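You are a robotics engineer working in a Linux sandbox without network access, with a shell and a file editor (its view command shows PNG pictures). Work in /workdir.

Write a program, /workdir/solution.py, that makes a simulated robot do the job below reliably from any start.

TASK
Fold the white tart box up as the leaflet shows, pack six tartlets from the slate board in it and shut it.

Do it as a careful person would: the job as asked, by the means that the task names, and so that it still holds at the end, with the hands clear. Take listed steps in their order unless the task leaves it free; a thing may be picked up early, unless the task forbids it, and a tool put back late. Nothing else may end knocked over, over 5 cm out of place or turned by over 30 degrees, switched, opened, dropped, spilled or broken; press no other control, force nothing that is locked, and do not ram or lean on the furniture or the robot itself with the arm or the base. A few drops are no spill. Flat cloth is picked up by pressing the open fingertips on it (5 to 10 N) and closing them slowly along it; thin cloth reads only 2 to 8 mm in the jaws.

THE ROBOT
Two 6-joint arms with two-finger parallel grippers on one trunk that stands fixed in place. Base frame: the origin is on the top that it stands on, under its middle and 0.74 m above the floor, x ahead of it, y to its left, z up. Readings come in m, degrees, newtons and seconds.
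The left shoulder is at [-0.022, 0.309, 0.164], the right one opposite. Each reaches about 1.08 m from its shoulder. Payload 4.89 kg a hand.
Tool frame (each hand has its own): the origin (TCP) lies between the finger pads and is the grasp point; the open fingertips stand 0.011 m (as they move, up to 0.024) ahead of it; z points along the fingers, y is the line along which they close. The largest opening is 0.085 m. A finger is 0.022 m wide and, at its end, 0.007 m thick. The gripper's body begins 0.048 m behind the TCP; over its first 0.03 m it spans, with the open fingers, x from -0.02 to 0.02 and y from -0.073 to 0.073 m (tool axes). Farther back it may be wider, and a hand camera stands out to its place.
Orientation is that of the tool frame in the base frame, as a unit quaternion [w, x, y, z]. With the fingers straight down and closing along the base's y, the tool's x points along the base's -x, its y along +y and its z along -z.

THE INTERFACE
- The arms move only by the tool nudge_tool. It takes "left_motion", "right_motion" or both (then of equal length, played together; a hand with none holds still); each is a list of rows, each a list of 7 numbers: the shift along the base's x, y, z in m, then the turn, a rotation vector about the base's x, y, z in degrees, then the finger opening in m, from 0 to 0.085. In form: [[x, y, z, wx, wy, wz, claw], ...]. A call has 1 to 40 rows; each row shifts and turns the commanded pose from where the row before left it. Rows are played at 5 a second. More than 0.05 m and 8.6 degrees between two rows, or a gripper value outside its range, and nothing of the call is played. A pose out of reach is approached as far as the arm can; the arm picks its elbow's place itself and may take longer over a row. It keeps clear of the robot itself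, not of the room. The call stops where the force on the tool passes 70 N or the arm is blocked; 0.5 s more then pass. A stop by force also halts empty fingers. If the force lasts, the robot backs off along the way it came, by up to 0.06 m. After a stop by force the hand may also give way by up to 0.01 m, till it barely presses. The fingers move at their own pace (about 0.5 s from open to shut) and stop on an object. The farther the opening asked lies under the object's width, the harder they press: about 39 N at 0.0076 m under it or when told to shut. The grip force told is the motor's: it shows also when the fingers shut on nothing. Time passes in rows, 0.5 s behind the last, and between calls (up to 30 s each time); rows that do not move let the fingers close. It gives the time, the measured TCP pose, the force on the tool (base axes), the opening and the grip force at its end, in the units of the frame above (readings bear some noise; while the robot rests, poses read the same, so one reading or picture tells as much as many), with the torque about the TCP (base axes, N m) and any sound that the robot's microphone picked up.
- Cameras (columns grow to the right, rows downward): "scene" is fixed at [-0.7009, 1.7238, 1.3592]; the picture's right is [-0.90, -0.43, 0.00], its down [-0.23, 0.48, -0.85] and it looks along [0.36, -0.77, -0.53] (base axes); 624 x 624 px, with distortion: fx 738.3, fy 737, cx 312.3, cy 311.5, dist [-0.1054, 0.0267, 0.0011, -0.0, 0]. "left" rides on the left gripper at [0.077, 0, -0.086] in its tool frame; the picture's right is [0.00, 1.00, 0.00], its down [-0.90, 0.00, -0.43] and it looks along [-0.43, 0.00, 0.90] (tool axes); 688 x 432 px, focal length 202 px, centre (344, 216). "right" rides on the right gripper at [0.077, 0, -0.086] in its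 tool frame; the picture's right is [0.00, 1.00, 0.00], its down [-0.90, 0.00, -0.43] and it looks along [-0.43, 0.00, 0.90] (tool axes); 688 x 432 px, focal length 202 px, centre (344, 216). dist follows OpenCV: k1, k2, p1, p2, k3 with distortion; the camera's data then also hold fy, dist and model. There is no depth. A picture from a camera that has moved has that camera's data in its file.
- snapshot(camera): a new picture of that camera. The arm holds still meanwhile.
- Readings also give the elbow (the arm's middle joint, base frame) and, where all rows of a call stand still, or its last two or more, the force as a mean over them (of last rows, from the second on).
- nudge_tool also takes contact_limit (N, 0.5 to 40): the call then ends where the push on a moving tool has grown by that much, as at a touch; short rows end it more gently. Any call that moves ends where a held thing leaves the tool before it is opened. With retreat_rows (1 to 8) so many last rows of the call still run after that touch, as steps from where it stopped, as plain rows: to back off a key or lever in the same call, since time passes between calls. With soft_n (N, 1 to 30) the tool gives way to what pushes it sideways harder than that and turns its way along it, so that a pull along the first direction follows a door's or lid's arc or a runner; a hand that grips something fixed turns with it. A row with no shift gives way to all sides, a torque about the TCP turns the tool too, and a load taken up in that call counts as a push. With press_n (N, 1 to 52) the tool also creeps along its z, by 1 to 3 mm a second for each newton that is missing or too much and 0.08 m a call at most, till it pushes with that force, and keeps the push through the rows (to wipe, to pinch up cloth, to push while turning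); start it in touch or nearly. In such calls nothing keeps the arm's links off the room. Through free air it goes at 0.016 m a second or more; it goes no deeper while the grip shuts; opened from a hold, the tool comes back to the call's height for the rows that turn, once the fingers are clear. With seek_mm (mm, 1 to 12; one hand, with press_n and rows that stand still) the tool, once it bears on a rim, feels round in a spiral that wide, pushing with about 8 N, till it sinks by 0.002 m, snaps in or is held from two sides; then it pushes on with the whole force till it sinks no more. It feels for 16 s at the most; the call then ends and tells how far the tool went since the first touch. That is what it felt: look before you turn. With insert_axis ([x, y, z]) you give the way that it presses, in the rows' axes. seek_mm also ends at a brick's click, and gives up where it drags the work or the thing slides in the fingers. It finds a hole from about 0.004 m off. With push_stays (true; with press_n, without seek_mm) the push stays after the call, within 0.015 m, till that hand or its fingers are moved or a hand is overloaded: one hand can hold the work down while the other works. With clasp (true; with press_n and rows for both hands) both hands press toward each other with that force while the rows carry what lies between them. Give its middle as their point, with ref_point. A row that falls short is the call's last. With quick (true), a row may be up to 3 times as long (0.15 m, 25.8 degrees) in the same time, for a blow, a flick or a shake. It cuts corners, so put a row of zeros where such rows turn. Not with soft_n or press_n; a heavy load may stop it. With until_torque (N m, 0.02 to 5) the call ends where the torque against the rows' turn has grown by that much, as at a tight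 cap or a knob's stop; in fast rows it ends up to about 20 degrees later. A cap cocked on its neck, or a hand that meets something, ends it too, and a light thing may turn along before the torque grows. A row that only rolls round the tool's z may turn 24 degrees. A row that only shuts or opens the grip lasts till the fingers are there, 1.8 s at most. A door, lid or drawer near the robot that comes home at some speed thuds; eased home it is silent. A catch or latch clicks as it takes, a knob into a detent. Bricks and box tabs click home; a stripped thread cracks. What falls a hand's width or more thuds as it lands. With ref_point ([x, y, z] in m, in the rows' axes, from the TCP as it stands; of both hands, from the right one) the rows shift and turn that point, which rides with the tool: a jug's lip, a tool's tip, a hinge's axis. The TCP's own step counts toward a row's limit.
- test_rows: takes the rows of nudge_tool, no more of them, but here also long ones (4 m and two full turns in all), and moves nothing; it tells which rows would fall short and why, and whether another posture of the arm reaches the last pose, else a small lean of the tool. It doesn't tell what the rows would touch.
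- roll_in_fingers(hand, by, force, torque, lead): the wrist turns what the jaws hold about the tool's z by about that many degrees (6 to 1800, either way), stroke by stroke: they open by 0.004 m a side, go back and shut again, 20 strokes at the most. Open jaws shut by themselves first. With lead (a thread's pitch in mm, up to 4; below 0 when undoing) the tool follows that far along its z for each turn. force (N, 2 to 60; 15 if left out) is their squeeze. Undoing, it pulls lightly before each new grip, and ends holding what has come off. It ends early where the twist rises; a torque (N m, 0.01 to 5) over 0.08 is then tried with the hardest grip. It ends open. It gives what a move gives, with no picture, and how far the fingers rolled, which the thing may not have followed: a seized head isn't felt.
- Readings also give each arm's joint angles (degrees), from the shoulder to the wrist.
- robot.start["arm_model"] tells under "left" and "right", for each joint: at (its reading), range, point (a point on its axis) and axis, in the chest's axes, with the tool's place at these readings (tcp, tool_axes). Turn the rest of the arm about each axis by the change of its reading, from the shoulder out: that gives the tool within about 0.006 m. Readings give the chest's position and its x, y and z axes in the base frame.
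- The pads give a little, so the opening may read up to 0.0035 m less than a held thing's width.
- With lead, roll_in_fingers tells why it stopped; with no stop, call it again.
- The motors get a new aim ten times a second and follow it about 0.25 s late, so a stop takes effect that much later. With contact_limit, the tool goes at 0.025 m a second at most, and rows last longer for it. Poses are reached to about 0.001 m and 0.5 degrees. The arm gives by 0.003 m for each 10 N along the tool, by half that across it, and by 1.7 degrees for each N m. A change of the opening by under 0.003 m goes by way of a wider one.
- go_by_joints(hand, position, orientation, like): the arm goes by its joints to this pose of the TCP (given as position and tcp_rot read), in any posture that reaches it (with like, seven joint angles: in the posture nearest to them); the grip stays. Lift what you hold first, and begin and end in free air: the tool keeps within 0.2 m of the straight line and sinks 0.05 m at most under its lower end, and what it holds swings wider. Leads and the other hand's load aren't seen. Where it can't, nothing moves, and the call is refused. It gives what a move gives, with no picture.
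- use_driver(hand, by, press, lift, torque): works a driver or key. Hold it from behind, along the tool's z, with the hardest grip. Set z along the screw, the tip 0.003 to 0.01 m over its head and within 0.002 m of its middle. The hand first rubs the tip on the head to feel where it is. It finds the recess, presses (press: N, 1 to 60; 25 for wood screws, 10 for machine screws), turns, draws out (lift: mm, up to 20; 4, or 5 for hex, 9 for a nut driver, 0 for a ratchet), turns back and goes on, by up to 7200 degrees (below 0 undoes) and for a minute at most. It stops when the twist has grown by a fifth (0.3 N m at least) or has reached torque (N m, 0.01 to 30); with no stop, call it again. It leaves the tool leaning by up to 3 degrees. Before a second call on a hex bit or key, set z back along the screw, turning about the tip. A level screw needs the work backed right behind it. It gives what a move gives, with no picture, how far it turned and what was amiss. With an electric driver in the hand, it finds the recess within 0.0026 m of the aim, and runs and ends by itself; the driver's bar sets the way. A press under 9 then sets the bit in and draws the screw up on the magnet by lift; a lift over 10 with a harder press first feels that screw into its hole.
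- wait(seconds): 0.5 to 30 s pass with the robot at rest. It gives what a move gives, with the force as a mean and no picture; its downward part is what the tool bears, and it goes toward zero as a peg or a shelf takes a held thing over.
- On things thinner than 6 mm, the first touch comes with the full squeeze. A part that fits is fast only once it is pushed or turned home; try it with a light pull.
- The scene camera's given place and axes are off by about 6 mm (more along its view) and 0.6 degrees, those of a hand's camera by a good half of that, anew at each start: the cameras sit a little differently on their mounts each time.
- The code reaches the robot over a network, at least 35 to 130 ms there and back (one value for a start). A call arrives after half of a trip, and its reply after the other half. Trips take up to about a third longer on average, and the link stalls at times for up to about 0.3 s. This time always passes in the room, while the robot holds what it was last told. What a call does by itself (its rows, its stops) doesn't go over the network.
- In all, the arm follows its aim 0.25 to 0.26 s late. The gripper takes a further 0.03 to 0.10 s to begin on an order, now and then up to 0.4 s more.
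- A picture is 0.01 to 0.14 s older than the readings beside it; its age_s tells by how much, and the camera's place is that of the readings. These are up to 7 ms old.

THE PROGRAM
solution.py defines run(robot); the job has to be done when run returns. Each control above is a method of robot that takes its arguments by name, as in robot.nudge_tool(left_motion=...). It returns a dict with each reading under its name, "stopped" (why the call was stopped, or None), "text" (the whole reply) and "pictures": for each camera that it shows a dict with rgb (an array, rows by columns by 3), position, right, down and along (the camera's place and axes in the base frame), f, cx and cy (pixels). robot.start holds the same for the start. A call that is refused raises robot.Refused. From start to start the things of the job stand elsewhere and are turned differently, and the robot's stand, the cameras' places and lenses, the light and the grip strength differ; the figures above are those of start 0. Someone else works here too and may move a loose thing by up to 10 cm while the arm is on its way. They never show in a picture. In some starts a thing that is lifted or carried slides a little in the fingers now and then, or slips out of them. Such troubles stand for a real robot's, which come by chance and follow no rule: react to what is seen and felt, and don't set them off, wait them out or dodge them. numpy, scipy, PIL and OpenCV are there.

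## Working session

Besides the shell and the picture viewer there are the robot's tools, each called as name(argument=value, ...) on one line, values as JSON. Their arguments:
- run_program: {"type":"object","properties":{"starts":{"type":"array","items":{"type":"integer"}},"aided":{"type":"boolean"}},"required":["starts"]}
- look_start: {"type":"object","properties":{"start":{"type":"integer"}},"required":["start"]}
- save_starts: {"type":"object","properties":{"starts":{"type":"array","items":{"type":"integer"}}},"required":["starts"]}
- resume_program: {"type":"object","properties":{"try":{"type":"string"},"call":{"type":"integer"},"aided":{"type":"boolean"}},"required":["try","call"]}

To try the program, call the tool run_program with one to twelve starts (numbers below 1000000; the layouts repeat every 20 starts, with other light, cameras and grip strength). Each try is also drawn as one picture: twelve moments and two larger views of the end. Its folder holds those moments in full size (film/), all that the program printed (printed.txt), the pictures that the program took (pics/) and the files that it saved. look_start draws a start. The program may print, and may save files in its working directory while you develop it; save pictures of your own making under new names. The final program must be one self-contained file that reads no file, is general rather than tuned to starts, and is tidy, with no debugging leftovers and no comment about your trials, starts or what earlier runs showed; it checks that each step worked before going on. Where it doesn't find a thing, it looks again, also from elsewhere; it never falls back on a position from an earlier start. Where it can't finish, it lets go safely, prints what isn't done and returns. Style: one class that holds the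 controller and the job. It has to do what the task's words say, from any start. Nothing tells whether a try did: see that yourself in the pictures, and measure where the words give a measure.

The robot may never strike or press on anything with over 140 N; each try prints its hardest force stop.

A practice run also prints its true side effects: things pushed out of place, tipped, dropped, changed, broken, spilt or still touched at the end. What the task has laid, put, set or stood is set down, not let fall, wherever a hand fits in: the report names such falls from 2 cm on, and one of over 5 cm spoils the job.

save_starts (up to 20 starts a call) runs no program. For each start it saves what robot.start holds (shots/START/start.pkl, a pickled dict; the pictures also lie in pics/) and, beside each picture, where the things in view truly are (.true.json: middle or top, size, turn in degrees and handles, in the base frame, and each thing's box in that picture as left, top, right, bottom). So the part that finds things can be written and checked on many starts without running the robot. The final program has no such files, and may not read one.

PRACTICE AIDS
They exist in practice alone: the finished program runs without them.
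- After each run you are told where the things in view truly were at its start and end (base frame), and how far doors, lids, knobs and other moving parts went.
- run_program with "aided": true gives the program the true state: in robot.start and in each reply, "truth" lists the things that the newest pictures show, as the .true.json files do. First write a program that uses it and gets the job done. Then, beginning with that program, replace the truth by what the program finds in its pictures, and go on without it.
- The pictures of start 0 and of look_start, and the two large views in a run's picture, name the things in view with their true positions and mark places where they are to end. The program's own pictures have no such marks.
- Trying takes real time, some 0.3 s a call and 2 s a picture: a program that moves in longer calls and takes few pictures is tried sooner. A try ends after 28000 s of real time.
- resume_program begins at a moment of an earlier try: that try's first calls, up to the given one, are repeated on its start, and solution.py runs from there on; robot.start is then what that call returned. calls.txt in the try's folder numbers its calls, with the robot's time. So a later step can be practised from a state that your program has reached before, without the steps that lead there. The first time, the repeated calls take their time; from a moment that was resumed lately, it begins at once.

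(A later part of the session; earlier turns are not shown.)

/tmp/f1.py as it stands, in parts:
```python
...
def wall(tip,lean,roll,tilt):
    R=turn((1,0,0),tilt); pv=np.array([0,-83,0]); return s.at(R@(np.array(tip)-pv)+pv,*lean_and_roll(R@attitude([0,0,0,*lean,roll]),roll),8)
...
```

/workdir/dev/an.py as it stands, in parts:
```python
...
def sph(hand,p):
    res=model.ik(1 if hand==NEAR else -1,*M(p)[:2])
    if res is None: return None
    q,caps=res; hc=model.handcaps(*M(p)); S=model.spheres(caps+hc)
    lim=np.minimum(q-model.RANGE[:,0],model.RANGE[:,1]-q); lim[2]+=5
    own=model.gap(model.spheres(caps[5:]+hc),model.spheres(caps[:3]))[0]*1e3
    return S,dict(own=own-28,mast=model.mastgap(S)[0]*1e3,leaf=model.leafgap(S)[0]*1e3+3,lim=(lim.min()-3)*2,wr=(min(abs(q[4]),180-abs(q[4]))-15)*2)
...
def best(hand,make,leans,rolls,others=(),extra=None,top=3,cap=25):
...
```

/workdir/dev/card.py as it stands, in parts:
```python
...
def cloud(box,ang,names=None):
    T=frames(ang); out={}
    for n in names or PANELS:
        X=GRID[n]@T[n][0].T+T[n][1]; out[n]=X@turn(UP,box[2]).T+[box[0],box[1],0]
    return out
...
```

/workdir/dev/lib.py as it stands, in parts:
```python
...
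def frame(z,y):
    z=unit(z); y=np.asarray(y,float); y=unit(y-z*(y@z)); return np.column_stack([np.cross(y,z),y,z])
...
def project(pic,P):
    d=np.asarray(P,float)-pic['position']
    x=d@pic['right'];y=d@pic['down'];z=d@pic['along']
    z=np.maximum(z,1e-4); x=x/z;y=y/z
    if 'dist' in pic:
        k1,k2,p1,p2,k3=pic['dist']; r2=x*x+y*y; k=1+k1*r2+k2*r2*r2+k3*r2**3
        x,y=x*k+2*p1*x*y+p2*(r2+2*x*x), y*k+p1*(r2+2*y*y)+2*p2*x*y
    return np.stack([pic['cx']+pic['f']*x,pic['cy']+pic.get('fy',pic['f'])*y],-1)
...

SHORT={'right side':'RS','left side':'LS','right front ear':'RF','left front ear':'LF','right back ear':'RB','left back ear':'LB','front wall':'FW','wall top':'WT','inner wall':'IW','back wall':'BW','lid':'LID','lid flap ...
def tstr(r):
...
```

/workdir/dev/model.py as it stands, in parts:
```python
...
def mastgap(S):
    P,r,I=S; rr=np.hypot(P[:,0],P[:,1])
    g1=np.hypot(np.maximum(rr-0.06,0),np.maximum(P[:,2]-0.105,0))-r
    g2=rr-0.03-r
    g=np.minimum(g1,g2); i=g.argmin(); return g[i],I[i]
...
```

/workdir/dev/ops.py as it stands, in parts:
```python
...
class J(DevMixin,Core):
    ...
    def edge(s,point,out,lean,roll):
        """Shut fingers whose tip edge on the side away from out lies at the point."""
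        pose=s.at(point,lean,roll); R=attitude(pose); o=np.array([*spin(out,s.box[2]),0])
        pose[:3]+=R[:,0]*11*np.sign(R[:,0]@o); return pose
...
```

```bash
mkdir -p /workdir/src; cd /workdir/src; cat > 0_head.py <<'E'
"""Folds the white tart box as the leaflet shows, packs six tartlets into it and shuts it.

Lengths are in mm, angles in degrees. The work frame is the base frame, mirrored if need be so that the
blank lies at positive y; the near hand is the one on that side. The box frame has u to the box's right
and v toward its lid. A hand pose is [x, y, z, lean toward x, lean toward y, roll, opening].
"""
import re

import cv2
import numpy as np
from scipy.spatial.transform import Rotation

NEAR, FAR = "near", "far"
HANDS = (NEAR, FAR)
UP = np.array([0.0, 0.0, 1.0])
DOWNWARD = np.diag([-1.0, 1.0, -1.0])
NEAR_FOOT, FAR_FOOT = np.array([60.0, 420.0]), np.array([60.0, -420.0])
NEAR_PARK = np.array([320.0, 300, 330, 0, 0, -90, 0])
ELBOW_ROOM = 272
HALF_CARD = 1.5


def band(half_width, start, end):
    return [(-half_width, start), (half_width, start), (half_width, end), (-half_width, end)]


def blank_panels():
    """Each panel's parent, a point of its hinge, its direction from the hinge and its outline, lying flat."""
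    panels = {
        "base": (None, (0, -83), (0, 1), band(106.5, -81.5, 81.5)),
        "front": ("base", (0, -81.5), (0, -1), band(106.5, -126.7, -81.5)),
        "top": ("front", (0, -126.7), (0, -1), band(106.5, -133.4, -126.7)),
        "inner": ("top", (0, -133.4), (0, -1), band(103, -175, -133.4)),
        "back": ("base", (0, 81.5), (0, 1), band(106.5, 81.5, 126.7)),
        "lid": ("back", (0, 126.7), (0, 1), band(103, 126.7, 280)),
        "flap": ("lid", (0, 280), (0, 1), [(-97, 280), (97, 280), (87, 316), (-87, 316)]),
    }
    for side, name in ((1, "right"), (-1, "left")):
        for part, parent, hinge, out, outline in (
                ("side", "base", (106.5, 0), (1, 0), [(106.5, -78.2), (151.7, -78.2), (151.7, 78.2), (106.5, 78.2)]),
                ("front ear", name + " side", (0, -78.2), (0, -1),
                 [(109, -78.2), (109, -135.5), (141, -135.5), (150.5, -120.5), (150.5, -78.2)]),
                ("back ear", name + " side", (0, 78.2), (0, 1),
                 [(109, 78.2), (150.5, 78.2), (150.5, 113.8), (141, 128.8), (109, 128.8)]),
                ("wing", "lid", (103, 0), (1, 0),
                 [(103, 133), (120, 140), (133, 155), (138.5, 173), (138.5, 259), (103, 272)])):
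            flip = np.array([side, 1])
            panels[f"{name} {part}"] = (parent, hinge * flip, out * flip, (outline * flip)[::side])
    return panels


PANELS = blank_panels()
# Lean of the hand along an ear's swing, by side and end of the box.
EAR_LEANS = {
    (-1, 1): ((-12, -22), (-20, -14), (-24, -4), (-22, -5), (-12, -15)),
    (1, 1): ((6, -20), (14, -10), (14, -2), (10, -8), (8, -12)),
    (-1, -1): ((-6, 0), (-8, -2), (-6, -4), (-6, -4), (-6, -2)),
    (1, -1): ((10, -12), (10, -12), (8, -12), (5, -12), (5, -12)),
}
# Each tartlet's place in the box, with the roll and the tilt of the hand that sets it there.
PLACES = (((-60, 30), 150, -8), ((-60, -26), 45, 4), ((0, 30), 45, 0),
          ((60, 30), 30, -8), ((0, -26), 45, 0), ((60, -26), 45, 0))


def turn(axis, degrees):
    return cv2.Rodrigues(np.asarray(axis, float) * np.radians(degrees))[0]


def cs(degrees):
    return np.cos(np.radians(degrees)), np.sin(np.radians(degrees))


def spin(xy, degrees):
    c, s = cs(degrees)
    return np.array([c * xy[0] - s * xy[1], s * xy[0] + c * xy[1]])


def named(side, part):
    return ("right " if side > 0 else "left ") + part


def panel_frames(folds):
    """Rotation and shift that take each panel from the flat blank to its place in the box frame."""
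    frames = {}
    for name, (parent, hinge, out, _) in PANELS.items():
        axes = turn((out[1], -out[0], 0), folds.get(name, 0))
        pivot = np.array([*hinge, HALF_CARD if parent else 0])
        above, shift = frames[parent] if parent else (np.eye(3), 0)
        frames[name] = above @ axes, above @ (pivot - axes @ pivot) + shift
    return frames


def attitude(pose):
    """Tool axes of a hand pose."""
    return turn((-pose[4], pose[3], 0), 1) @ turn(UP, pose[5]) @ DOWNWARD


def lean_and_roll(axes, about):
    """Lean and roll of tool axes; of the rolls that fit, the one nearest to about."""
    tilt = np.degrees(np.arccos(np.clip(-axes[2, 2], -1, 1)))
    lean = -axes[:2, 2] * tilt / max(np.hypot(*axes[:2, 2]), 1e-9)
    across = attitude([0, 0, 0, *lean, 0]).T @ axes[:, 1]
    return lean, about + (np.degrees(np.arctan2(across[0], across[1])) - about + 180) % 360 - 180


def tip_offset(opening, finger):
    """Tool-frame place of one fingertip (finger 1 or -1), or of the middle between the two (finger 0)."""
    depth = np.interp(opening, [0, 20, 40, 60, 85], [24, 24.2, 22.5, 19, 11])
    return np.array([0.0, finger * opening / 2, depth])


def hand_pose(tip, lean=(0, 0), roll=0, opening=0, finger=0):
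    pose = np.array([0, 0, 0, lean[0], lean[1], roll, opening], float)
    pose[:3] = np.asarray(tip, float) - attitude(pose) @ tip_offset(opening, finger)
    return pose


def raised(pose, height):
    return pose + np.array([0, 0, height, 0, 0, 0, 0])


class TartBoxJob:
    def __init__(self, robot):
        self.robot = robot
        self.reply = robot.start
        self.heard = ""
        self.box = np.zeros(3)
        self.folds = dict.fromkeys(PANELS, 0.0)
        self.mounts = {"left": np.zeros(6), "right": np.zeros(6)}
        self.face(False)

E
cat > 1_arms.py <<'E'
    # ----- The arms -----

    def face(self, mirrored):
        """Sets up the work frame."""
        self.mirrored = mirrored
        self.mirror = np.array([1.0, -1.0 if mirrored else 1.0, 1.0])
        self.arm = {NEAR: "right", FAR: "left"} if mirrored else {NEAR: "left", FAR: "right"}
        self.aim = {hand: self.measured(hand) for hand in HANDS}

    def reading(self, hand, name):
        return self.reply[self.arm[hand] + "_" + name]

    def opening(self, hand):
        return float(np.clip(1000 * self.reading(hand, "grip_width"), 0, 85))

    def measured(self, hand):
        w, x, y, z = self.reading(hand, "tcp_rot")
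        axes = Rotation.from_quat([x, y, z, w]).as_matrix() * np.outer(self.mirror, self.mirror)
        joints = self.reading(hand, "joint angles")
        lean, roll = lean_and_roll(axes, (joints[6] - joints[0]) * (1 if hand == NEAR else -1))
        return np.array([*(1000 * self.mirror * self.reading(hand, "position")), *lean, roll, self.opening(hand)])

    def force(self, hand):
        """Force on a hand in the box's axes."""
        force = self.mirror * self.reply.get(self.arm[hand] + "_mean force", self.reading(hand, "ft_force"))
        return np.array([*spin(force, -self.box[2]), force[2]])

    def at(self, tip, lean=(0, 0), roll=0, opening=0, finger=0):
        """Hand pose for a fingertip place, lean and roll that are given in the box frame."""
        yaw = self.box[2]
        return hand_pose([*(self.box[:2] + spin(tip, yaw)), tip[2]], spin(lean, yaw), roll + yaw, opening, finger)

    def rows(self, poses):
        rows = []
        for a, b in zip(poses, poses[1:]):
            twist = Rotation.from_matrix(attitude(b) @ attitude(a).T).as_rotvec(degrees=True)
            row = [*((b - a)[:3] * self.mirror / 1000), *(twist * self.mirror * self.mirror[1]), np.clip(b[6], 0, 85) / 1000]
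            rows.append([float(value) for value in row])
        return rows

    def send(self, poses, options):
        motions = {self.arm[hand] + "_motion": self.rows(part) for hand, part in poses.items()}
        self.reply = self.robot.nudge_tool(**motions, **options)
        self.heard += " ".join(re.findall(r"heard: (.*)", self.reply["text"])) + " "

    def play(self, paths, step=40, turn_step=8, rest=0, carrying=False, **options):
        """Moves one hand or both through their poses. Tells whether no touch or lost load ended it early."""
        poses = {hand: [self.aim[hand]] for hand in paths}
        for goals in zip(*paths.values()):
            changes = [goal - poses[hand][-1] for hand, goal in zip(paths, goals)]
            count = max(max(np.linalg.norm(c[:3]) / step, (np.hypot(*c[3:5]) + abs(c[5])) / turn_step) for c in changes)
            for hand, goal in zip(paths, goals):
                poses[hand] += list(np.linspace(poses[hand][-1], goal, int(np.ceil(max(count, 1))) + 1)[1:])
        poses = {hand: part + part[-1:] * rest for hand, part in poses.items()}
        length = len(poses[next(iter(poses))])
        for start in range(0, length - 1, 40):
            self.send({hand: part[start:start + 41] for hand, part in poses.items()}, options)
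            stop = self.reply["stopped"]
            for hand, part in poses.items():
                self.aim[hand] = part[:start + 41][-1].copy()
                if stop or "press_n" in options:
                    self.aim[hand][:6] = self.measured(hand)[:6]
            if not stop:
                continue
            if "left the tool" in stop and not carrying:
                done = min(start + int(re.search(r"row (\d+)", stop).group(1)) + 1, length - 1)
                return self.play({hand: part[done:] for hand, part in poses.items()}, step * 1.5, min(turn_step * 1.5, 8), **options)
            if "left the tool" in stop or "contact_limit" in options:
                return False
            raise RuntimeError("an arm was stopped on its way")
        return True

    def move(self, hand, *path, **options):
        return self.play({hand: path}, **options)

    def shifted(self, hand, dx=0, dy=0, dz=0):
        return self.aim[hand] + [dx, dy, dz, 0, 0, 0, 0]

    def grip(self, hand, opening, rest=2):
        self.move(hand, np.append(self.aim[hand][:6], opening), rest=rest)

    def miss(self, hand):
        return np.linalg.norm((self.measured(hand) - self.aim[hand])[:3])

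    def settle(self, hand):
        """Brings a hand that is in free air exactly to its aim."""
        goal = self.aim[hand]
        for _ in range(3):
            if self.miss(hand) > 1.5:
                self.move(hand, rest=3)
            if self.miss(hand) <= 1.5:
                return
            self.aim[hand] = np.append(self.measured(hand)[:6], goal[6])
            self.move(hand, goal, step=10, rest=1)
        self.check(self.miss(hand) <= 3, "a hand does not reach its place")

    def lift(self, hand, height=60):
        self.move(hand, self.shifted(hand, dz=height), step=15)
        self.settle(hand)

    @staticmethod
    def way_round(start, goal):
        """Poses that keep the near hand at a distance from its own shoulder."""
        ends = [pose[:2] - NEAR_FOOT for pose in (start, goal)]
        bearings = [np.arctan2(x, -y) for x, y in ends]
        radii = [max(np.linalg.norm(end), ELBOW_ROOM) for end in ends]
        count = int(abs(bearings[1] - bearings[0]) / 0.2)
        poses = []
        for share in np.linspace(0, 1, count + 2)[1:-1] if count > 1 else []:
            pose = start + share * (goal - start)
            bearing, radius = np.interp(share, [0, 1], bearings), np.interp(share, [0, 1], radii)
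            pose[:2] = NEAR_FOOT + radius * np.array([np.sin(bearing), -np.cos(bearing)])
            pose[3:5] = start[3:5] * max(0, 1 - 3 * share) + goal[3:5] * max(0, 3 * share - 2)
            poses.append(pose)
        return poses

    def travel(self, hand, goal, height=150):
        """Up, across and down to a pose in free air."""
        start, over = self.aim[hand].copy(), goal.copy()
        start[2], over[2] = max(start[2], height), max(over[2], height)
        self.move(hand, start, *(self.way_round(start, over) if hand == NEAR else []), over, rest=1)
        self.settle(hand)
        if over[2] > goal[2]:
            self.move(hand, goal, step=25, rest=1)
            self.settle(hand)

    @staticmethod
    def check(holds, complaint):
        if not holds:
            raise RuntimeError(complaint)

E
cat > 3_walls.py <<'E'
    # ----- Moving and holding the blank -----

    def touch_down(self, hand, place, lean, roll):
        """Sets shut fingers on the card."""
        self.travel(hand, self.at((*place, 14), lean, roll), 110)
        touched = not self.move(hand, self.at((*place, -3), lean, roll), step=2, contact_limit=3)
        self.check(touched, "the fingers do not meet the card")

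    def hold(self, hand, place, lean, roll, newtons):
        self.touch_down(hand, place, lean, roll)
        self.move(hand, rest=4, press_n=newtons, insert_axis=[0, 0, -1], push_stays=True)

    def stand_back(self):
        """Takes the far hand off the box, to where it sees it."""
        if self.aim[FAR][2] < 100:
            self.lift(FAR, 70)
        self.travel(FAR, np.array([170, -20, 150, 0, -20, 90, 0.0]))

    def off_station(self, station, reach=5, swing=2.5):
        return np.linalg.norm(self.box[:2] - station[:2]) > reach or abs(self.box[2] - station[2]) > swing

    def drag_blank(self, goal):
        """Drags the flat blank under a leaning fingertip to where both hands reach round it."""
        for _ in range(8):
            way = (goal - self.box[:2]) / 0.85
            if np.linalg.norm(way) < 8:
                return
            way *= min(1, 90 / np.linalg.norm(way))
            bearing = (np.degrees(np.arctan2(way[1], way[0])) + 80) % 180 - 80 - self.box[2]
            lean = np.array(cs(bearing)) * (15 if bearing + self.box[2] < 20 else -15)
            self.touch_down(FAR, (np.clip(190 - self.box[0], 0, 70), -40), lean, bearing)
            self.move(FAR, self.shifted(FAR, dz=-4), self.shifted(FAR, *way, -4), step=4, rest=1)
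            self.move(FAR, self.shifted(FAR, dz=25), step=10)
            self.box[:2] += 0.85 * way
            self.travel(FAR, np.array([170, 130, 190, 0, 0, 90, 0.0]))
            self.locate(reach=25)
        raise RuntimeError("the blank does not follow the finger")

    def slide(self, station, along=0, by_way_of=()):
        """Takes the box by its right side with the near hand and sets it at a station."""
        for _ in range(3):
            if not self.off_station(station):
                return
            self.stand_back()

            def astride(opening, height=22):
                return self.at((110, along, height), (10, 0), -90, opening)

            self.travel(NEAR, astride(34, 65), 110)
            self.locate()
            self.move(NEAR, astride(34, 65), astride(34), step=15, rest=1)
            self.grip(NEAR, 0)
            path = []
            for goal in (*by_way_of, station):
                for self.box in np.linspace(self.box, goal, 4)[1:]:
                    path.append(astride(0))
            if self.opening(NEAR) > 1.5:
                self.move(NEAR, *path, step=8, turn_step=2, rest=2)
            self.grip(NEAR, 30, rest=1)
            self.lift(NEAR, 50)
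            self.locate()
            by_way_of = ()
        self.check(not self.off_station(station, 8, 4), "the box does not follow the hand")

    # ----- Sides, ears and front wall -----

    def edge_pose(self, out, hinge, along, radius, angle, lean, roll, under=0):
        """Shut fingers whose leading edge is at a point of a base panel that stands at an angle."""
        out, (c, s) = np.array(out, float), cs(angle)
        point = (hinge + radius * c + under * s) * out + along * np.abs(out[::-1])
        pose = self.at((*point, HALF_CARD + radius * s - under * c), lean * out, roll)
        width = attitude(pose)[:, 0]
        pose[:3] += 11 * width * np.sign(width[:2] @ spin(out, self.box[2]))
        return pose

    def catch_edge(self, hand, pose, width, out, push):
        """Sets the fingertips on the table and against a flat panel's edge. Gives the edge's offset and the height."""
        self.move(hand, raised(pose(width + 7, 0, 2), 10), step=20, rest=1)
        height, radius = -2.5, width - 3
        for _ in range(5):
            self.move(hand, raised(pose(width + 7, 0, 2), height), step=3, rest=2)
            felt = self.force(hand)[2]
            if 1 < felt < 6:
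                break
            height += (felt - 3) / 3.5 if felt > 1 else -1
        for _ in range(6):
            self.move(hand, raised(pose(radius, 0, 2), height), step=1.5, rest=2)
            felt = self.force(hand)[:2] @ out
            if abs(felt - push) < 2.5:
                return radius + felt / 2.3 - width, height
            radius -= np.clip((push - felt) / 2.5, -2, 3)
        raise RuntimeError("the fingers do not catch the card's edge")

    def fold_side(self, side):
        name, out, offset = named(side, "side"), np.array([side, 0]), 0

        def pose(radius, angle, lean, under=0):
            along, roll = (10, 0) if side > 0 else (-22, -180)
            return self.edge_pose(out, 106.5 + offset, along, radius, angle, lean, roll, under)

        if side > 0:
            self.hold(FAR, (0, -52), (8, -25), 90, 35)
        else:
            self.slide((106, 195, 0), 10)
            self.hold(FAR, (20, -52), (18, -20), 45, 35)
        self.travel(NEAR, raised(pose(52, 0, 2), 70), 120)
        self.locate()
        if self.folds[name] < 9:
            offset, height = self.catch_edge(NEAR, pose, 45.2, out, 10)
            self.move(NEAR, *[raised(pose(37.8, angle, min(15, 2 + 0.6 * angle)), height)
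                              for angle in (0, 8, 14, 20, 26, 32, 38, 44)], step=2, rest=2)
            self.move(NEAR, raised(pose(46, 20, 10), -2), raised(pose(50, 0, 8), 3), step=4)
        else:
            self.move(NEAR, raised(pose(54, 0, 8), 3), step=10, rest=1)
        self.move(NEAR, raised(pose(38, 0, 10), 3), step=3, rest=2)
        offset -= 2
        self.move(NEAR, *[pose(40 - angle / 10, angle, 12) for angle in (10, 20, 30, 40)], step=2.5, rest=2)
        self.move(NEAR, *[pose(radius, angle, 10) for radius, angle in ((36, 50), (35, 60), (34, 70), (33, 85))],
                  *[pose(33, angle, 6, HALF_CARD) for angle in (105, 120, 132)], pose(33, 140, 4), step=3, rest=6)
        self.move(NEAR, *[pose(36, angle, 8, HALF_CARD) for angle in (130, 110, 90, 75)],
                  raised(pose(45, 70, 8), 30), raised(pose(45, 70, 8), 70), step=8, rest=1)
        self.confirm(name, 80, 68, 100)

    def ear_pose(self, side, end, angle, returning=False):
        """One finger behind an ear that stands at an angle; the other stays outside the side wall."""
        lean = [np.interp(angle, [0, 30, 60, 90, 150], column) for column in zip(*EAR_LEANS[side, end])]
        roll = 90 if (side, end) == (1, -1) else -90
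        axes, (c, s) = attitude([0, 0, 0, *lean, roll]), cs(angle)
        finger, rise = -side * np.sign(axes[0, 1]), -30 / axes[2, 2]
        corners = np.array([axes @ [x, finger * y, -z] for x in (-11, 11)
                            for y, z in ((0, 0), (7, 0), (12, 8), (12, rise), (0, rise))])[:, :2]
        along, behind = np.array([-side * s, end * c]), np.array([side * c, end * s])
        depth = corners @ behind
        touch = np.average(corners, axis=0, weights=np.exp(-(depth - depth.min()) / 2))
        tip = (np.array([106.5 * side, 78.2 * end]) + along * (np.interp(angle, [90, 150], [30, 36]) - touch @ along)
               + behind * (HALF_CARD - depth.min()))
        outside = 112 if returning else np.interp(angle, [115, 150], [126, 109.5])
        opening = max(outside - side * tip[0], 0) * np.clip(angle / 35 - 1, 0, 1)
        return self.at((*tip, 14), lean, roll, opening, finger)

    def fold_ear(self, side, end):
        name, hand = named(side, "back ear" if end > 0 else "front ear"), FAR if (side, end) == (1, -1) else NEAR
        if (side, end) == (-1, 1):
            self.slide((130, 174, 19), 10, [(132, 195, 5)])
        else:
            self.slide((110, 205, -10), -10, [(132, 195, 5)] if self.box[2] > 5 else [])
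        if hand == FAR:
            self.stand_back()
            self.hold(NEAR, (-50, 20), (10, -20), 45, 20)
        self.travel(hand, raised(self.ear_pose(side, end, -36), 60), 110)
        if hand == NEAR and self.aim[FAR][2] > 60:
            self.hold(FAR, *(((40, -50), (0, -30), 90) if (side, end) == (-1, 1) else ((70, -105), (10, -30), 180)), 20)
        self.locate()
        self.move(hand, raised(self.ear_pose(side, end, -36), 45), self.ear_pose(side, end, -36), step=10)
        self.move(hand, *[self.ear_pose(side, end, angle) for angle in range(-20, 91, 10)], step=6, rest=2)
        self.move(hand, *[self.ear_pose(side, end, angle) for angle in np.linspace(100, 165, 7)], step=4, rest=6)
        self.move(hand, *[self.ear_pose(side, end, angle, True) for angle in (150, 135, 120, 110, 100, 90, 80, 74)],
                  raised(self.ear_pose(side, end, 74, True), 65), step=8, rest=1)
        self.confirm(name, 87, 74, 105)

    def raise_front(self):
        out, offset = np.array([0, -1]), 0

        def pose(radius, angle, lean):
            return self.edge_pose(out, 81.5 + offset, 0, radius, angle, lean, 90)

        self.travel(FAR, raised(pose(100, 0, 2), 70), 120)
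        self.locate()
        offset, height = self.catch_edge(FAR, pose, 93.5, out, 12)
        self.move(FAR, raised(pose(85.3, 0, 2), height), step=1.5, rest=1)
        self.move(FAR, *[raised(pose(*point), height) for point in (
            (85.3, 3, 5), (85.3, 6, 9), (84.8, 9, 13), (84.3, 12, 16), (83, 15, 18), (81, 18, 20), (78, 22, 20),
            (75, 26, 20))], step=1.5, rest=2)
        self.move(FAR, pose(84, 16, 20), pose(96, 8, 18), raised(pose(99, 0, 14), 5), step=4)
        offset = offset / 2 - 2
        self.move(FAR, raised(pose(84, 0, 14), 5), step=3, rest=2)
        for path in (((81, 7), (78.5, 15), (76.5, 30)), ((75, 45), (75, 60)), ((76, 75), (77, 95))):
            self.move(FAR, *[pose(*point, 26) for point in path], step=3, rest=2)

    def roll_front(self):
        """One finger turns the inner wall down over the ears while the other backs the front wall."""
        def sweep(*path, step=3):
            self.move(FAR, *[self.at((0, v, z), (0, -lean), 180, (v - outer) / cs(lean)[0] if outer else 0, -1)
                             for v, z, lean, outer in path], step=step, rest=2)

        sweep((-98, 75, 18, 0), step=5)
        sweep((-80, 79, 18, 0), (-68, 76, 15, 0), (-65, 65, 10, 0), (-67, 53, 3, 0), (-73, 47, 0, 0), (-72, 36, 0, 0))
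        sweep((-64, 47, 0, 0), (-58, 53, 0, 0), step=5)
        sweep((-56, 52, -5, -99))
        sweep((-54, 49, 12, -97), (-52, 44, 12, -85))
        sweep((-50, 30, 6, -83), (-46, 16, 0, -83), (-46, 5, 0, -83))
        sweep((-60, 5, 0, -83), (-68, 5, 0, -83), step=2)
        sweep((-74, 5, 0, -82), (-79, 5, 0, -79), step=2)

    def lock_front(self):
        """Presses the rolled wall down till its tabs are in their slots."""
        def above(v, z, opening=0):
            return self.at((0, v, z), (0, 0), 180, opening)

        self.move(FAR, above(-79, 6, 22), rest=1)
        self.move(FAR, above(-78, 60, 20), above(-76, 58), step=10, rest=1)
        for height in (42, 36):
            self.move(FAR, above(-76, height), step=3, rest=2)
        self.move(FAR, above(-76, 60), step=8, rest=1)

    def fold_front(self):
        self.stand_back()
        if self.aim[NEAR][2] < 60:
            self.lift(NEAR)
        self.slide((130, 205, 0))
        self.hold(NEAR, (65, 40), (28, 0), 0, 35)
        self.raise_front()
        self.roll_front()
        self.lock_front()
        self.folds.update({name: 90.0 for name in PANELS if name.endswith(("side", "ear", "top", "inner"))})
        self.lift(FAR, 50)
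        self.confirm("front", 90, 84, 96)

E
cat > 4_lid.py <<'E'
    # ----- Back wall, lid, wings and flap -----

    def wall_pose(self, hand, opening=0, height=14, tilt=0):
        """Fingers astride the front wall, with the box tilted about that wall's foot."""
        along, lean, roll = WALL_GRIP[hand]
        axes = turn((1, 0, 0), tilt)
        return self.at(axes @ [0, 4.8, height] + [along, -83, 0],
                       *lean_and_roll(axes @ attitude([0, 0, 0, *lean, roll]), roll), opening)

    def take_wall(self, hand, height=14):
        self.travel(hand, self.wall_pose(hand, 30, 70), 110)
        self.locate()
        self.move(hand, self.wall_pose(hand, 30, 60), self.wall_pose(hand, 30, height), step=12, rest=1)
        self.grip(hand, 0)
        self.check(7 < self.opening(hand) < 12, "the fingers miss the front wall")

    def leave_wall(self, hand):
        self.grip(hand, 28, rest=1)
        self.move(hand, self.wall_pose(hand, 28, 84), step=15)

    def carry(self, hand, *stations):
        path = []
        for station in stations:
            for self.box in np.linspace(self.box, station, 3)[1:]:
                path.append(self.wall_pose(hand))
        self.move(hand, *path, step=10, turn_step=2, rest=2)

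    def panel_pose(self, panel, folds, point, lean, roll, opening, finger=0, twist=0):
        """Fingers that reach along a panel from the flap's end and close across it, at a point of the flat blank."""
        axes, shift = panel_frames({**self.folds, **folds})[panel]
        c, s = cs(lean)
        along, across = np.array([-s, -c, 0]), -UP if abs(roll) < 90 else UP
        tool = axes @ turn((0, 1, 0), twist) @ np.column_stack([np.cross(across, along), across, along])
        return self.at(axes @ np.array(point, float) + shift, *lean_and_roll(tool, roll), opening, finger)

    def slot_pose(self, side, tilt, back, lid, lean, along=215, opening=10, out=0):
        """Fingers that take a flat wing loosely between them from its side."""
        point = side * (np.interp(lean, [15, 60], [124, 113]) + out), along, HALF_CARD
        return self.panel_pose(named(side, "wing"), {"base": tilt, "back": back, "lid": lid}, point,
                               side * lean, 0 if side > 0 else -180, opening)

    def wing_pose(self, side, angle, opening=0, out=0):
        name = named(side, "wing")
        return self.panel_pose(name, {name: angle}, (126 * side, 241 + out, HALF_CARD), 18 * side,
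                               0 if side > 0 else -180, opening)

    def raise_lid(self):
        """Tilts the box to get at a wing, swings the lid up by it, and leaves each hand holding a wing."""
        side = 1 if self.mirrored else -1
        hand, other = (FAR, NEAR) if self.mirrored else (NEAR, FAR)
        self.lift(NEAR, 100)
        self.take_wall(FAR)
        self.carry(FAR, (155, 130, 4), (157, 75, 2), LID_START[self.mirrored])
        if self.mirrored:
            self.leave_wall(FAR)
            self.travel(FAR, np.array([330, -120, 250, 0, 0, 90, 60.0]))
            self.take_wall(NEAR)
        self.move(other, *[self.wall_pose(other, tilt=tilt) for tilt in (7, 14, 21, 28)], turn_step=4, rest=2)
        first = 28, -17, -10, 90
        beside = self.slot_pose(side, *first, opening=60, out=60)
        self.travel(hand, np.array([380 if self.mirrored else 20, 140, 300, 0, 0, beside[5], 60]), 300)
        self.move(hand, raised(beside, 110), beside, rest=1)
        self.settle(hand)
        self.move(hand, self.slot_pose(side, *first, opening=60), step=12, rest=1)
        self.grip(hand, 10, rest=1)
        path = (21, -4, -3, 90), (14, 8, 4, 88), (7, 18, 8, 85), (0, 28, 10, 80), (0, 45, 10, 70)
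        self.play({hand: [self.slot_pose(side, *point) for point in path],
                   other: [self.wall_pose(other, tilt=point[0]) for point in path]}, step=10, turn_step=5)
        paths = {hand: [], other: []}
        for self.box, point in zip(np.linspace(self.box, LID_STATION[self.mirrored], 5)[1:],
                                   ((56, 10, 58, 222), (67, 10, 45, 229), (75, 10, 30, 235), (82, 10, 15, 241))):
            paths[hand].append(self.slot_pose(side, 0, *point))
            paths[other].append(self.wall_pose(other))
        self.play(paths, step=10, turn_step=5)
        self.folds.update(back=75, lid=10)
        self.move(hand, self.wing_pose(side, 0, 10), self.wing_pose(side, 0), step=8, rest=2)
        self.check(1.5 < self.opening(hand) < 6, "the lid has not come up")
        self.leave_wall(other)
        self.travel(other, self.wing_pose(-side, 0, 50, 60), 250)
        self.move(other, self.wing_pose(-side, 0, 50), step=12, rest=1)
        self.grip(other, 0)
        self.check(1.5 < self.opening(other) < 6, "the fingers miss the second wing")

    def pinch_pose(self, side, angle, wider=0, out=0):
        """One fingertip's corner on the outside of a wing that stands at an angle, the other behind the lid."""
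        deep = (side < 0) * np.clip((angle - 125) / 45, 0, 1)
        lean, twist = 32 + 18 * deep, np.interp(angle, [120, 140, 170], [28, 25, 0])
        (c, s), (c_twist, s_twist) = cs(angle), cs(twist)
        across, inward = np.array([s_twist, c_twist]), np.array([-c_twist, s_twist])
        radius = np.interp(angle, [105, 135, 170], [29, 33, 35]) + 15 * deep
        corner = min(radius, 35.5) * np.array([c, s]) + HALF_CARD * np.array([s, -c]) + max(radius - 35.5, 0) * inward
        opening = (corner[1] + HALF_CARD + np.interp(angle, [38, 75, 95], [10, 5, 0])) / c_twist
        middle = corner - across * opening / 2 - inward * 11 * cs(lean)[0]
        point = side * (103 + middle[0] + 0.3 * out), 240 - 18 * deep + out, HALF_CARD + middle[1]
        return self.panel_pose("lid", {}, point, side * lean, 0 if side > 0 else -180, max(opening + wider, 0),
                               twist=side * twist)

    def fold_wing(self, side):
        """Turns the held wing in, then pinches it flat on the lid so that its crease keeps the bend."""
        hand = FAR if side > 0 else NEAR
        self.move(hand, *[self.wing_pose(side, angle) for angle in np.linspace(0, 114, 16)[1:]], rest=2)
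        self.move(hand, *[self.wing_pose(side, angle) for angle in (100, 86, 72, 58)], rest=1)
        self.grip(hand, 24, rest=1)
        self.move(hand, self.wing_pose(side, 58, 24, 80), self.pinch_pose(side, 38, 4, 80), step=20, rest=1)
        self.move(hand, self.pinch_pose(side, 38, 4), step=12, rest=1)
        for angles in ((50, 62, 75, 85, 95), (105, 120), (135, 150, 160, 170)):
            self.move(hand, *[self.pinch_pose(side, angle) for angle in angles], step=3, turn_step=3, rest=2)
        self.move(hand, self.pinch_pose(side, 176, -10), rest=8)
        self.check(6 < self.opening(hand) < 12, "a wing does not fold")
        self.folds[named(side, "wing")] = 170

    def flap_pose(self, angle, opening=0, out=0, lean=-10):
        return self.panel_pose("flap", {"flap": angle}, (55, 294 + out, HALF_CARD), lean, 180, opening)

    def fold_wings(self):
        self.fold_wing(1)
        self.move(FAR, *[self.pinch_pose(1, angle) for angle in (170, 150, 135, 120, 105, 90)],
                  self.pinch_pose(1, 72, 6), step=5, turn_step=5, rest=1)
        self.move(FAR, self.pinch_pose(1, 72, 6, 90), step=20)
        self.folds["right wing"] = 96
        self.travel(FAR, self.flap_pose(0, 44, 45, 18), 290)
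        self.move(FAR, self.flap_pose(0, 44, 0, 18), step=12, rest=1)
        self.grip(FAR, 0)
        self.check(1.5 < self.opening(FAR) < 6, "the fingers miss the flap")
        self.fold_wing(-1)

    def fold_flap(self):
        """Leans the lid back a little, to make room for the hand, and creases the flap."""
        self.folds.update(back=64, lid=6)
        self.play({NEAR: [self.pinch_pose(-1, 176, -10)], FAR: [self.flap_pose(0, 0, 0, 18)]}, step=6, turn_step=3)
        self.move(FAR, self.flap_pose(0, 16, 0, 18), self.flap_pose(0, 16), self.flap_pose(0), rest=2)
        self.move(FAR, *[self.flap_pose(angle) for angle in np.linspace(0, 105, 15)[1:]], rest=4)
        self.check(1.5 < self.opening(FAR) < 6, "the flap has left the fingers")
        self.move(FAR, *[self.flap_pose(angle) for angle in np.linspace(105, 54, 8)[1:]], rest=1)
        self.grip(FAR, 24)
        self.move(FAR, self.flap_pose(54, 24, 50), step=15)
        self.folds["flap"] = 54

    # ----- Packing -----

    @staticmethod
    def tart_pose(place, height, roll, tilt, opening):
        return hand_pose([*place, height + abs(tilt) / 9], tilt * np.array(cs(roll)), roll, opening)

    @staticmethod
    def pick_plan(place):
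        """Roll and tilt at which the far hand reaches a place, clear of its own shoulder and of the mast."""
        def merit(plan):
            roll, tilt = plan
            axis = np.array(cs(roll)) * cs(tilt)[1]
            room = min(np.linalg.norm(place + 266 * axis - FAR_FOOT) - 280,
                       *(np.linalg.norm(place + length * axis) - 100 for length in (120, 266)), 0)
            return 3 * room - tilt - 0.02 * abs(roll - 30)

        return max(((roll, tilt) for roll in range(-40, 181, 10) for tilt in range(0, 31, 3)), key=merit)

    def pack_one(self, place, slot, spare):
        goal, set_roll, set_tilt = slot
        roll, tilt = self.pick_plan(place)
        self.travel(FAR, self.tart_pose(place, 60, roll, tilt, 66), 130)
        place = min(self.find_tartlets(), key=lambda found: np.linalg.norm(found - place))
        self.move(FAR, self.tart_pose(place, 50, roll, tilt, 66), self.tart_pose(place, 18, roll, tilt, 66), step=8, rest=1)
        self.grip(FAR, 43, rest=3)
        if tilt - set_tilt > 9:
            new_roll, new_tilt = self.pick_plan(spare)
            self.move(FAR, self.tart_pose(place, 50, roll, tilt, 43), self.tart_pose(spare, 50, new_roll, tilt, 43),
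                      self.tart_pose(spare, 24, new_roll, tilt, 43), step=20, carrying=True)
            self.move(FAR, self.tart_pose(spare, 17, new_roll, tilt, 43), step=3, rest=1)
            place, roll = spare, new_roll
            self.move(FAR, self.tart_pose(place, 17, roll, tilt, 60), self.tart_pose(place, 18, roll, new_tilt, 60), turn_step=6)
            tilt = new_tilt
            self.grip(FAR, 43, rest=3)
        goal, gate = (self.box[:2] + spin(point, self.box[2]) for point in (goal, (20, -110)))
        set_roll += self.box[2]
        self.move(FAR, self.tart_pose(place, 80, roll, tilt, 43), self.tart_pose(gate, 80, set_roll, set_tilt, 43),
                  *[self.tart_pose(goal, height, set_roll, set_tilt, 43) for height in (75, 16)], step=25, rest=1, carrying=True)
        self.move(FAR, self.tart_pose(goal, 9, set_roll, set_tilt, 43), step=3, rest=2)
        self.grip(FAR, 56, rest=1)
        self.move(FAR, self.tart_pose(goal, 70, set_roll, set_tilt, 56), self.tart_pose(gate, 90, set_roll, set_tilt, 56), step=20)

    def pack(self):
        spare = None
        for slot in PLACES:
            self.travel(FAR, np.array([175, -90, 170, 0, 0, 180, 66.0]), 280 if spare is None else 130)
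            self.locate()
            place = min(self.find_tartlets(), key=lambda found: (self.pick_plan(found)[1], -found[1]))
            spare = place if spare is None else spare
            self.pack_one(place, slot, spare)

    # ----- Shutting -----

    def backrest_pose(self, opening, out=0):
        """The near hand with its rear finger behind the lid."""
        return self.panel_pose("lid", {}, (-66 - 0.77 * out, 222 + 0.64 * out, 0), -50, -180, opening, -1)

    def lid_pose(self, back, lid, lean, opening=75, behind=0, beyond=0):
        """The far hand with its rear fingertip on the outside of the lid, near the flap."""
        axes, shift = panel_frames({"back": back, "lid": lid})["lid"]
        c, s = cs(max(90 - lean, back + lid))
        reach = beyond - np.interp(lid, [40, 60], [24, 32])
        tip = axes @ [35, 280, 0] + shift + reach * np.array([0, c, s]) + behind * np.array([0, s, -c])
        return self.at(tip, (0, lean), 180, opening, -1)

    def tuck_pose(self, lid, flap, radius, lean):
        """The far hand with its front fingertip on the flap and its rear one on the lid."""
        axes, shift = panel_frames({"back": 90, "lid": lid, "flap": flap})["flap"]
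        c, s = cs(flap)
        opening = (radius * s + HALF_CARD * (1 - c)) / cs(90 - lid - lean)[1]
        return self.at(axes @ [35, 280 + radius, 0] + shift, (0, lean), 180, opening, 1)

    def shut(self):
        self.take_wall(FAR, 26)
        self.move(NEAR, self.backrest_pose(30), self.backrest_pose(64), step=2, rest=2)
        self.folds["left wing"] = 103
        self.leave_wall(FAR)
        self.locate()
        self.travel(FAR, self.lid_pose(64, 6, -5, behind=12, beyond=65), 280)
        self.move(FAR, self.lid_pose(64, 6, -5, behind=12), step=12)
        self.move(FAR, self.lid_pose(64, 6, -15, behind=3), self.lid_pose(70, 8, -25), step=5, turn_step=5, rest=1)
        self.grip(NEAR, 85, rest=1)
        self.move(NEAR, self.backrest_pose(85, 100), raised(self.backrest_pose(85, 100), 40), step=20)
        self.move(FAR, *[self.lid_pose(*point) for point in (
            (78, 12, -38), (84, 18, -42), (87, 30, -42), (89, 40, -38), (89, 50, -33), (89, 65, -28))],
            step=8, turn_step=4, rest=2)
        self.folds.update(back=90, lid=62)
        self.travel(NEAR, self.at((-30, 108, 15), (0, 0), -90), 200)
        self.locate()
        self.move(NEAR, self.at((-30, 94, 15), (0, 0), -90), step=4, rest=2)
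        self.move(FAR, self.lid_pose(90, 65, -10, 72), self.lid_pose(90, 65, 5, 66), step=6, turn_step=6, rest=1)
        for path in (((65, 35, 28, 5), (65, 54, 26, 2), (65, 80, 23, -3)), ((67, 100, 21, -8), (69, 120, 20, -14)),
                     ((71, 135, 20, -20),), ((78, 132, 19, -22), (82, 125, 17, -22))):
            self.move(FAR, *[self.tuck_pose(*point) for point in path], step=3, turn_step=3, rest=2)
        self.move(FAR, self.lid_pose(90, 82, -20, 50), self.lid_pose(90, 83, 10, 50), step=3, turn_step=5, rest=2)
        self.move(FAR, self.lid_pose(90, 88, 10, 50), self.lid_pose(90, 91, 10, 50), step=3, rest=3)
        self.play({FAR: [self.shifted(FAR, dz=20), self.shifted(FAR, dz=120)],
                   NEAR: [self.shifted(NEAR, dy=15), self.shifted(NEAR, dy=15, dz=120)]}, step=10, rest=2)
        self.folds.update(back=89, flap=88)
        self.confirm("lid", 92, 87, 97)

E
cat > 5_job.py <<'E'
    # ----- The job -----

    def survey(self):
        """Finds the blank, sets up the work frame and learns how the hand cameras sit."""
        self.play({hand: [np.array([*self.aim[hand][:2], 370, 0, 0, 0, 0])] for hand in HANDS})
        self.play({NEAR: [np.array([290, 190, 360, 0, 0, -90, 0.0])], FAR: [np.array([290, -190, 360, 0, 0, 90, 0.0])]}, rest=1)
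        self.find_blank()
        views = []
        for hand, places in ((NEAR, ((230, 180, 230, -180), (220, 170, 190, -90), (230, 170, 210, 0))),
                             (FAR, ((200, 130, 230, 0), (170, 130, 210, 180), (170, 130, 190, 90)))):
            for x, y, z, roll in places:
                self.move(hand, np.array([x, y, z, 0, 0, roll, 0.0]), rest=2)
                views.append(self.view(hand))
            if hand == NEAR:
                self.move(NEAR, NEAR_PARK)
        self.calibrate(views)

    def steps(self):
        return [
            ("finding the blank", self.survey),
            ("placing the blank", lambda: self.drag_blank(np.array([105.0, 195.0]))),
            ("folding up the first side", lambda: self.fold_side(1)),
            ("folding up the second side", lambda: self.fold_side(-1)),
            ("folding in the first ear", lambda: self.fold_ear(-1, 1)),
            ("folding in the second ear", lambda: self.fold_ear(1, 1)),
            ("folding in the third ear", lambda: self.fold_ear(-1, -1)),
            ("folding in the fourth ear", lambda: self.fold_ear(1, -1)),
            ("rolling the front wall", self.fold_front),
            ("raising the back wall and lid", self.raise_lid),
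            ("folding in the wings", self.fold_wings),
            ("folding in the flap", self.fold_flap),
            ("packing the tartlets", self.pack),
            ("shutting the box", self.shut),
        ]


WALL_GRIP = {FAR: (45, (10, 0), 180), NEAR: (-45, (0, 0), -180)}
LID_START = {False: (157, 28, 0), True: (200, 70, -25)}
LID_STATION = {False: (160, 46, 0), True: (180, 46, 0)}
E
cat > /workdir/dev/build.py <<'E'
import glob
def source(): return ''.join(open(f).read() for f in sorted(glob.glob('/workdir/src/[0-9]_*.py')))
def load():
    import types,sys,linecache
    m=types.ModuleType('job'); src=source(); linecache.cache['job.py']=(len(src),None,src.splitlines(True),'job.py'); exec(compile(src,'job.py','exec'),m.__dict__); sys.modules['job']=m; return m
E
cat > /workdir/dev/dry2.py <<'E'
import sys; sys.path.insert(0,'/workdir/dev')
from an import *
import build,inspect
job=build.load()
SH={'base':'base','front':'FW','top':'WT','inner':'IW','back':'BW','lid':'LID','flap':'FL','right side':'RS','left side':'LS','right front ear':'RF','left front ear':'LF','right back ear':'RB','left back ear':'LB','right wing':'RW','left wing':'LW'}
class Dry(job.TartBoxJob):
    def __init__(s,box,mirrored=False):
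        s.mirrored=mirrored; s.mirror=np.ones(3); s.arm={NEAR:'left',FAR:'right'}; s.reply={'stopped':None}; s.log=[]; s.box=np.array(box,float); s.folds=dict.fromkeys(job.PANELS,0.); s.heard=''
        s.aim={NEAR:job.NEAR_PARK.copy(),FAR:np.array([170,130,190,0,0,90,0.])}; s.now=dict(s.aim); s.stage=''; s.temp={}; s.tarts=[np.array(t,float) for t in[(216,-138),(140,-152),(231,-216),(63,-167),(155,-231),(78,-246)]]
        model.LEAFSIDE=-1 if mirrored else 1
    def measured(s,h): return s.now[h].copy()
    def opening(s,h): return 8
    def force(s,h): return np.array([10.,10,3])
    def check(s,*a): pass
    def locate(s,*a,**k): pass
    def confirm(s,name,a,*r): s.folds[name]=a
    def find_tartlets(s): return s.tarts
    def pack_one(s,p,*a): super().pack_one(p,*a); s.tarts=[t for t in s.tarts if t is not p]
    def touch_down(s,h,p,l,r): s.travel(h,s.at((*p,14),l,r),110); s.move(h,s.at((*p,4),l,r))
    def catch_edge(s,hand,pose,w,out,push): s.move(hand,job.raised(pose(w+7,0,2),-1)); return 0,-1
    def panel_pose(s,panel,folds,*a,**k):
        p=super().panel_pose(panel,folds,*a,**k); s.temp[tuple(np.round(p,3))]=({**s.folds,**folds},s.box.copy()); return p
    def send(s,poses,options):
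        fn=[f.function for f in inspect.stack(0)[2:9] if f.function not in('move','play','<module>','<lambda>','run','settle','dry','go')][::-1]
        n=len(next(iter(poses.values())))
        for i in range(1,n):
            for h,p in poses.items(): s.now[h]=p[i]
            key=[s.temp[k] for h in poses if (k:=tuple(np.round(s.now[h],3))) in s.temp]
            if i%2==0 or i==n-1 or key: s.log.append((s.stage+':'+'/'.join(fn[1:3]),list(poses),dict(s.now),key[0] if key else None))
        s.calls=getattr(s,'calls',0)+1; s.time=getattr(s,'time',0)+n*.2+.4
def margins(log):
    out={}
    for name,hands,now,state in log:
        S={h:sph(h,now[h]) for h in now}; m={}
        for h in hands:
            if S[h] is None: m[h,'ik']=-999
            else: m.update({(h,k):v for k,v in S[h][1].items()})
        if all(S.values()):
            m[hands[0],'NF']=model.gap(S[NEAR][0],S[FAR][0])[0]*1e3-8
            if state:
                C=card.cloud(state[1],{SH[k]:v for k,v in state[0].items()},['BW','LID','FL','LW','RW']); X=np.vstack(list(C.values()))[::3]/1000
                for h in now:
                    P,r,I=S[h][0]; k=I<8; m[h,'armcard']=(np.linalg.norm(P[k][:,None]-X[None],axis=2)-r[k][:,None]).min()*1e3
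                m['card','mast']=model.mastgap((X,0*X[:,0],0*X[:,0]))[0]*1e3+10
        for k,v in m.items():
            if v<out.get((name,*k),(999,))[0]: out[(name,*k)]=(round(v),np.round(now.get(k[0],now[FAR])).astype(int).tolist())
    return out
def go(box,mirrored,first=1,last=99,limit=5):
    s=Dry(box,mirrored)
    for i,(name,step) in enumerate(s.steps()):
        if first<=i<=last: s.stage=str(i); step()
    for k,v in margins(s.log).items():
        if v[0]<limit: print(' ',*k,*v)
    print(box,mirrored,s.calls,'calls',round(s.time),'s'); return s
if __name__=='__main__':
    go((66,167,-11),False,limit=0); go((33,199,12),True,limit=0)
E
cd /workdir; time python dev/dry2.py
```

```text
  1:touch_down/travel far mast -25 [122, 111, 37, -12, -9, 36, 0]
  1:touch_down far mast -25 [122, 111, 27, -12, -9, 36, 0]
  1: far mast -24 [125, 113, 23, -12, -9, 36, 0]
  2: near leaf -3 [275, 172, 27, 8, -2, -11, 0]
  3:travel near NF -26 [109, 152, 120, 0, 0, -128, 18]
  9: far leaf -6 [206, -68, 35, 10, -28, 182, 0]
  9:leave_wall/grip far leaf -1 [209, -32, 38, 10, 0, 180, 28]
  11: far leaf -2 [211, 162, 189, -15, -84, 171, 0]
(66, 167, -11) False 277 calls 696 s
  3:travel near NF -26 [109, 152, 120, 0, 0, -128, 18]
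  3: near leaf -8 [-65, 173, 27, -8, 0, -180, 0]
  9: near mast -31 [118, 1, 36, -12, -25, -205, 0]
  9: far NF -26 [310, 129, 184, 15, -2, 0, 10]
  9:leave_wall/grip near NF -4 [135, -32, 38, 0, 0, -180, 28]
  9:leave_wall near NF -8 [135, -32, 66, 0, 0, -180, 28]
  11: near own -16 [101, 184, 147, -51, 15, -171, 0]
  13: near own -11 [100, 181, 148, -51, 15, -171, 9]
(33, 199, 12) True 284 calls 717 s
real	0m7.644s
user	0m7.128s
sys	0m0.400s
```

```bash
cd /workdir; python - <<'E'
s=open('src/3_walls.py').read()
a=s.index("            bearing = (np.degrees(np.arctan2(way[1]"); b=s.index("            self.move(FAR, self.shifted(FAR, dz=-4)")
s=s[:a]+"            self.touch_down(FAR, (np.clip(170 - self.box[0], -20, 70), -40), spin((15, 0), -self.box[2]), -self.box[2])\n"+s[b:]
a=s.index("        if side > 0:\n            self.hold(FAR, (0, -52)"); b=s.index("        self.locate()\n        if self.folds[name] < 9")
s=s[:a]+'''        if side < 0:
            self.slide(self.station(106, 195, 0), 10)
        self.stand_back()
        self.travel(NEAR, raised(pose(52, 0, 2), 70), 120)
        self.hold(FAR, *(((0, -52), (8, -25), 90) if side > 0 else ((20, -52), (18, -20), 45)), 35)
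'''+s[b:]
s=s.replace("    def off_station(",'''    def station(self, x, y, yaw):
        """A working place for the box, a little farther out where the leaflet stands behind the mast."""
        return np.array([x + 12.0 * self.mirrored, y, yaw])

    def off_station(''')
open('src/3_walls.py','w').write(s)
s=open('src/5_job.py').read().replace("np.array([105.0, 195.0])","self.station(103, 195, 0)[:2]")
open('src/5_job.py','w').write(s)
E
cat > /tmp/s.py <<'E'
import sys; sys.path.insert(0,'/workdir/dev')
from dry2 import *
import time
rng=np.random.default_rng(int(sys.argv[1]))
def ev(p):
    job.WALL_GRIP[NEAR]=(p[0],(p[1],0),p[2]); job.LID_START[True]=tuple(p[3:6]); job.LID_STATION[True]=tuple(p[6:9])
    s=Dry((130,205,0),True); s.aim={NEAR:s.at((65,40,3),(28,0),0),FAR:s.at((0,-76,110),(0,0),180)}; s.now=dict(s.aim); s.raise_lid()
    m=margins(s.log); w={k:v[0] for k,v in m.items() if k[2]!='lim' or v[0]<0}
    v=np.array(list(w.values()),float); return -np.log(np.exp(-np.clip(v,-100,40)/4).sum())*4,sorted(w.items(),key=lambda x:x[1])[:5]
p=np.array([-45,0,-180,200,70,-25,165,46,0.]); p[2]=(-180,0)[int(sys.argv[1])%2]; best=ev(p); t=time.time()
while time.time()-t<100:
    q=p+rng.normal(size=9)*[15,8,0,10,10,5,6,4,2]*(rng.random(9)<.4); q=np.round(np.clip(q,[-70,-30,-180,150,10,-35,150,40,-5],[70,30,0,225,100,10,175,55,5])); r=ev(q)
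    if r[0]>best[0]: best,p=r,q
print(p,best)
E
python /tmp/s.py 0 & python /tmp/s.py 1; wait
```

```text
[ -63.    0. -180.  225.   50.  -21.  175.   49.   -5.] (np.float64(-11.414518594624694), [((':raise_lid', 'near', 'mast'), -9), ((':raise_lid', 'far', 'NF'), -5), ((':raise_lid/grip', 'far', 'NF'), -5), ((':raise_lid', 'near', 'armcard'), 3), ((':raise_lid/travel', 'near', 'mast'), 9)])
[-35.  -4.   0. 217.  60. -20. 175.  50.  -5.] (np.float64(-14.09551374634147), [((':raise_lid', 'far', 'NF'), -9), ((':raise_lid/grip', 'far', 'NF'), -9), ((':raise_lid', 'near', 'mast'), -8), ((':raise_lid/travel', 'near', 'mast'), -5), ((':raise_lid/leave_wall', 'near', 'mast'), -3)])
```

```bash
cd /workdir; python - <<'E'
import pickle,numpy as np,sys,cv2
sys.path.insert(0,'dev')
from lib import *
ims=[]
for n in('a_left','n0','n1','n2','f0','f2'):
    d=pickle.load(open(f'runs/053_start3/{n}.pkl','rb')); im=d['pic']['rgb'].copy()
    for z in(100,200,300,400):
        for x,c in((0,(255,0,0)),(-40,(0,255,0)),(-80,(0,0,255))):
            p=project(d['pic'],np.array([x,0,z])/1000); 
            if abs(p).max()<2000: cv2.circle(im,tuple(int(v) for v in p),3,c,-1)
    ims.append(im)
Image.fromarray(np.vstack([np.hstack(ims[i:i+2]) for i in(0,2,4)])).save('/tmp/a.png')
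E
```

```text
(no output)
```

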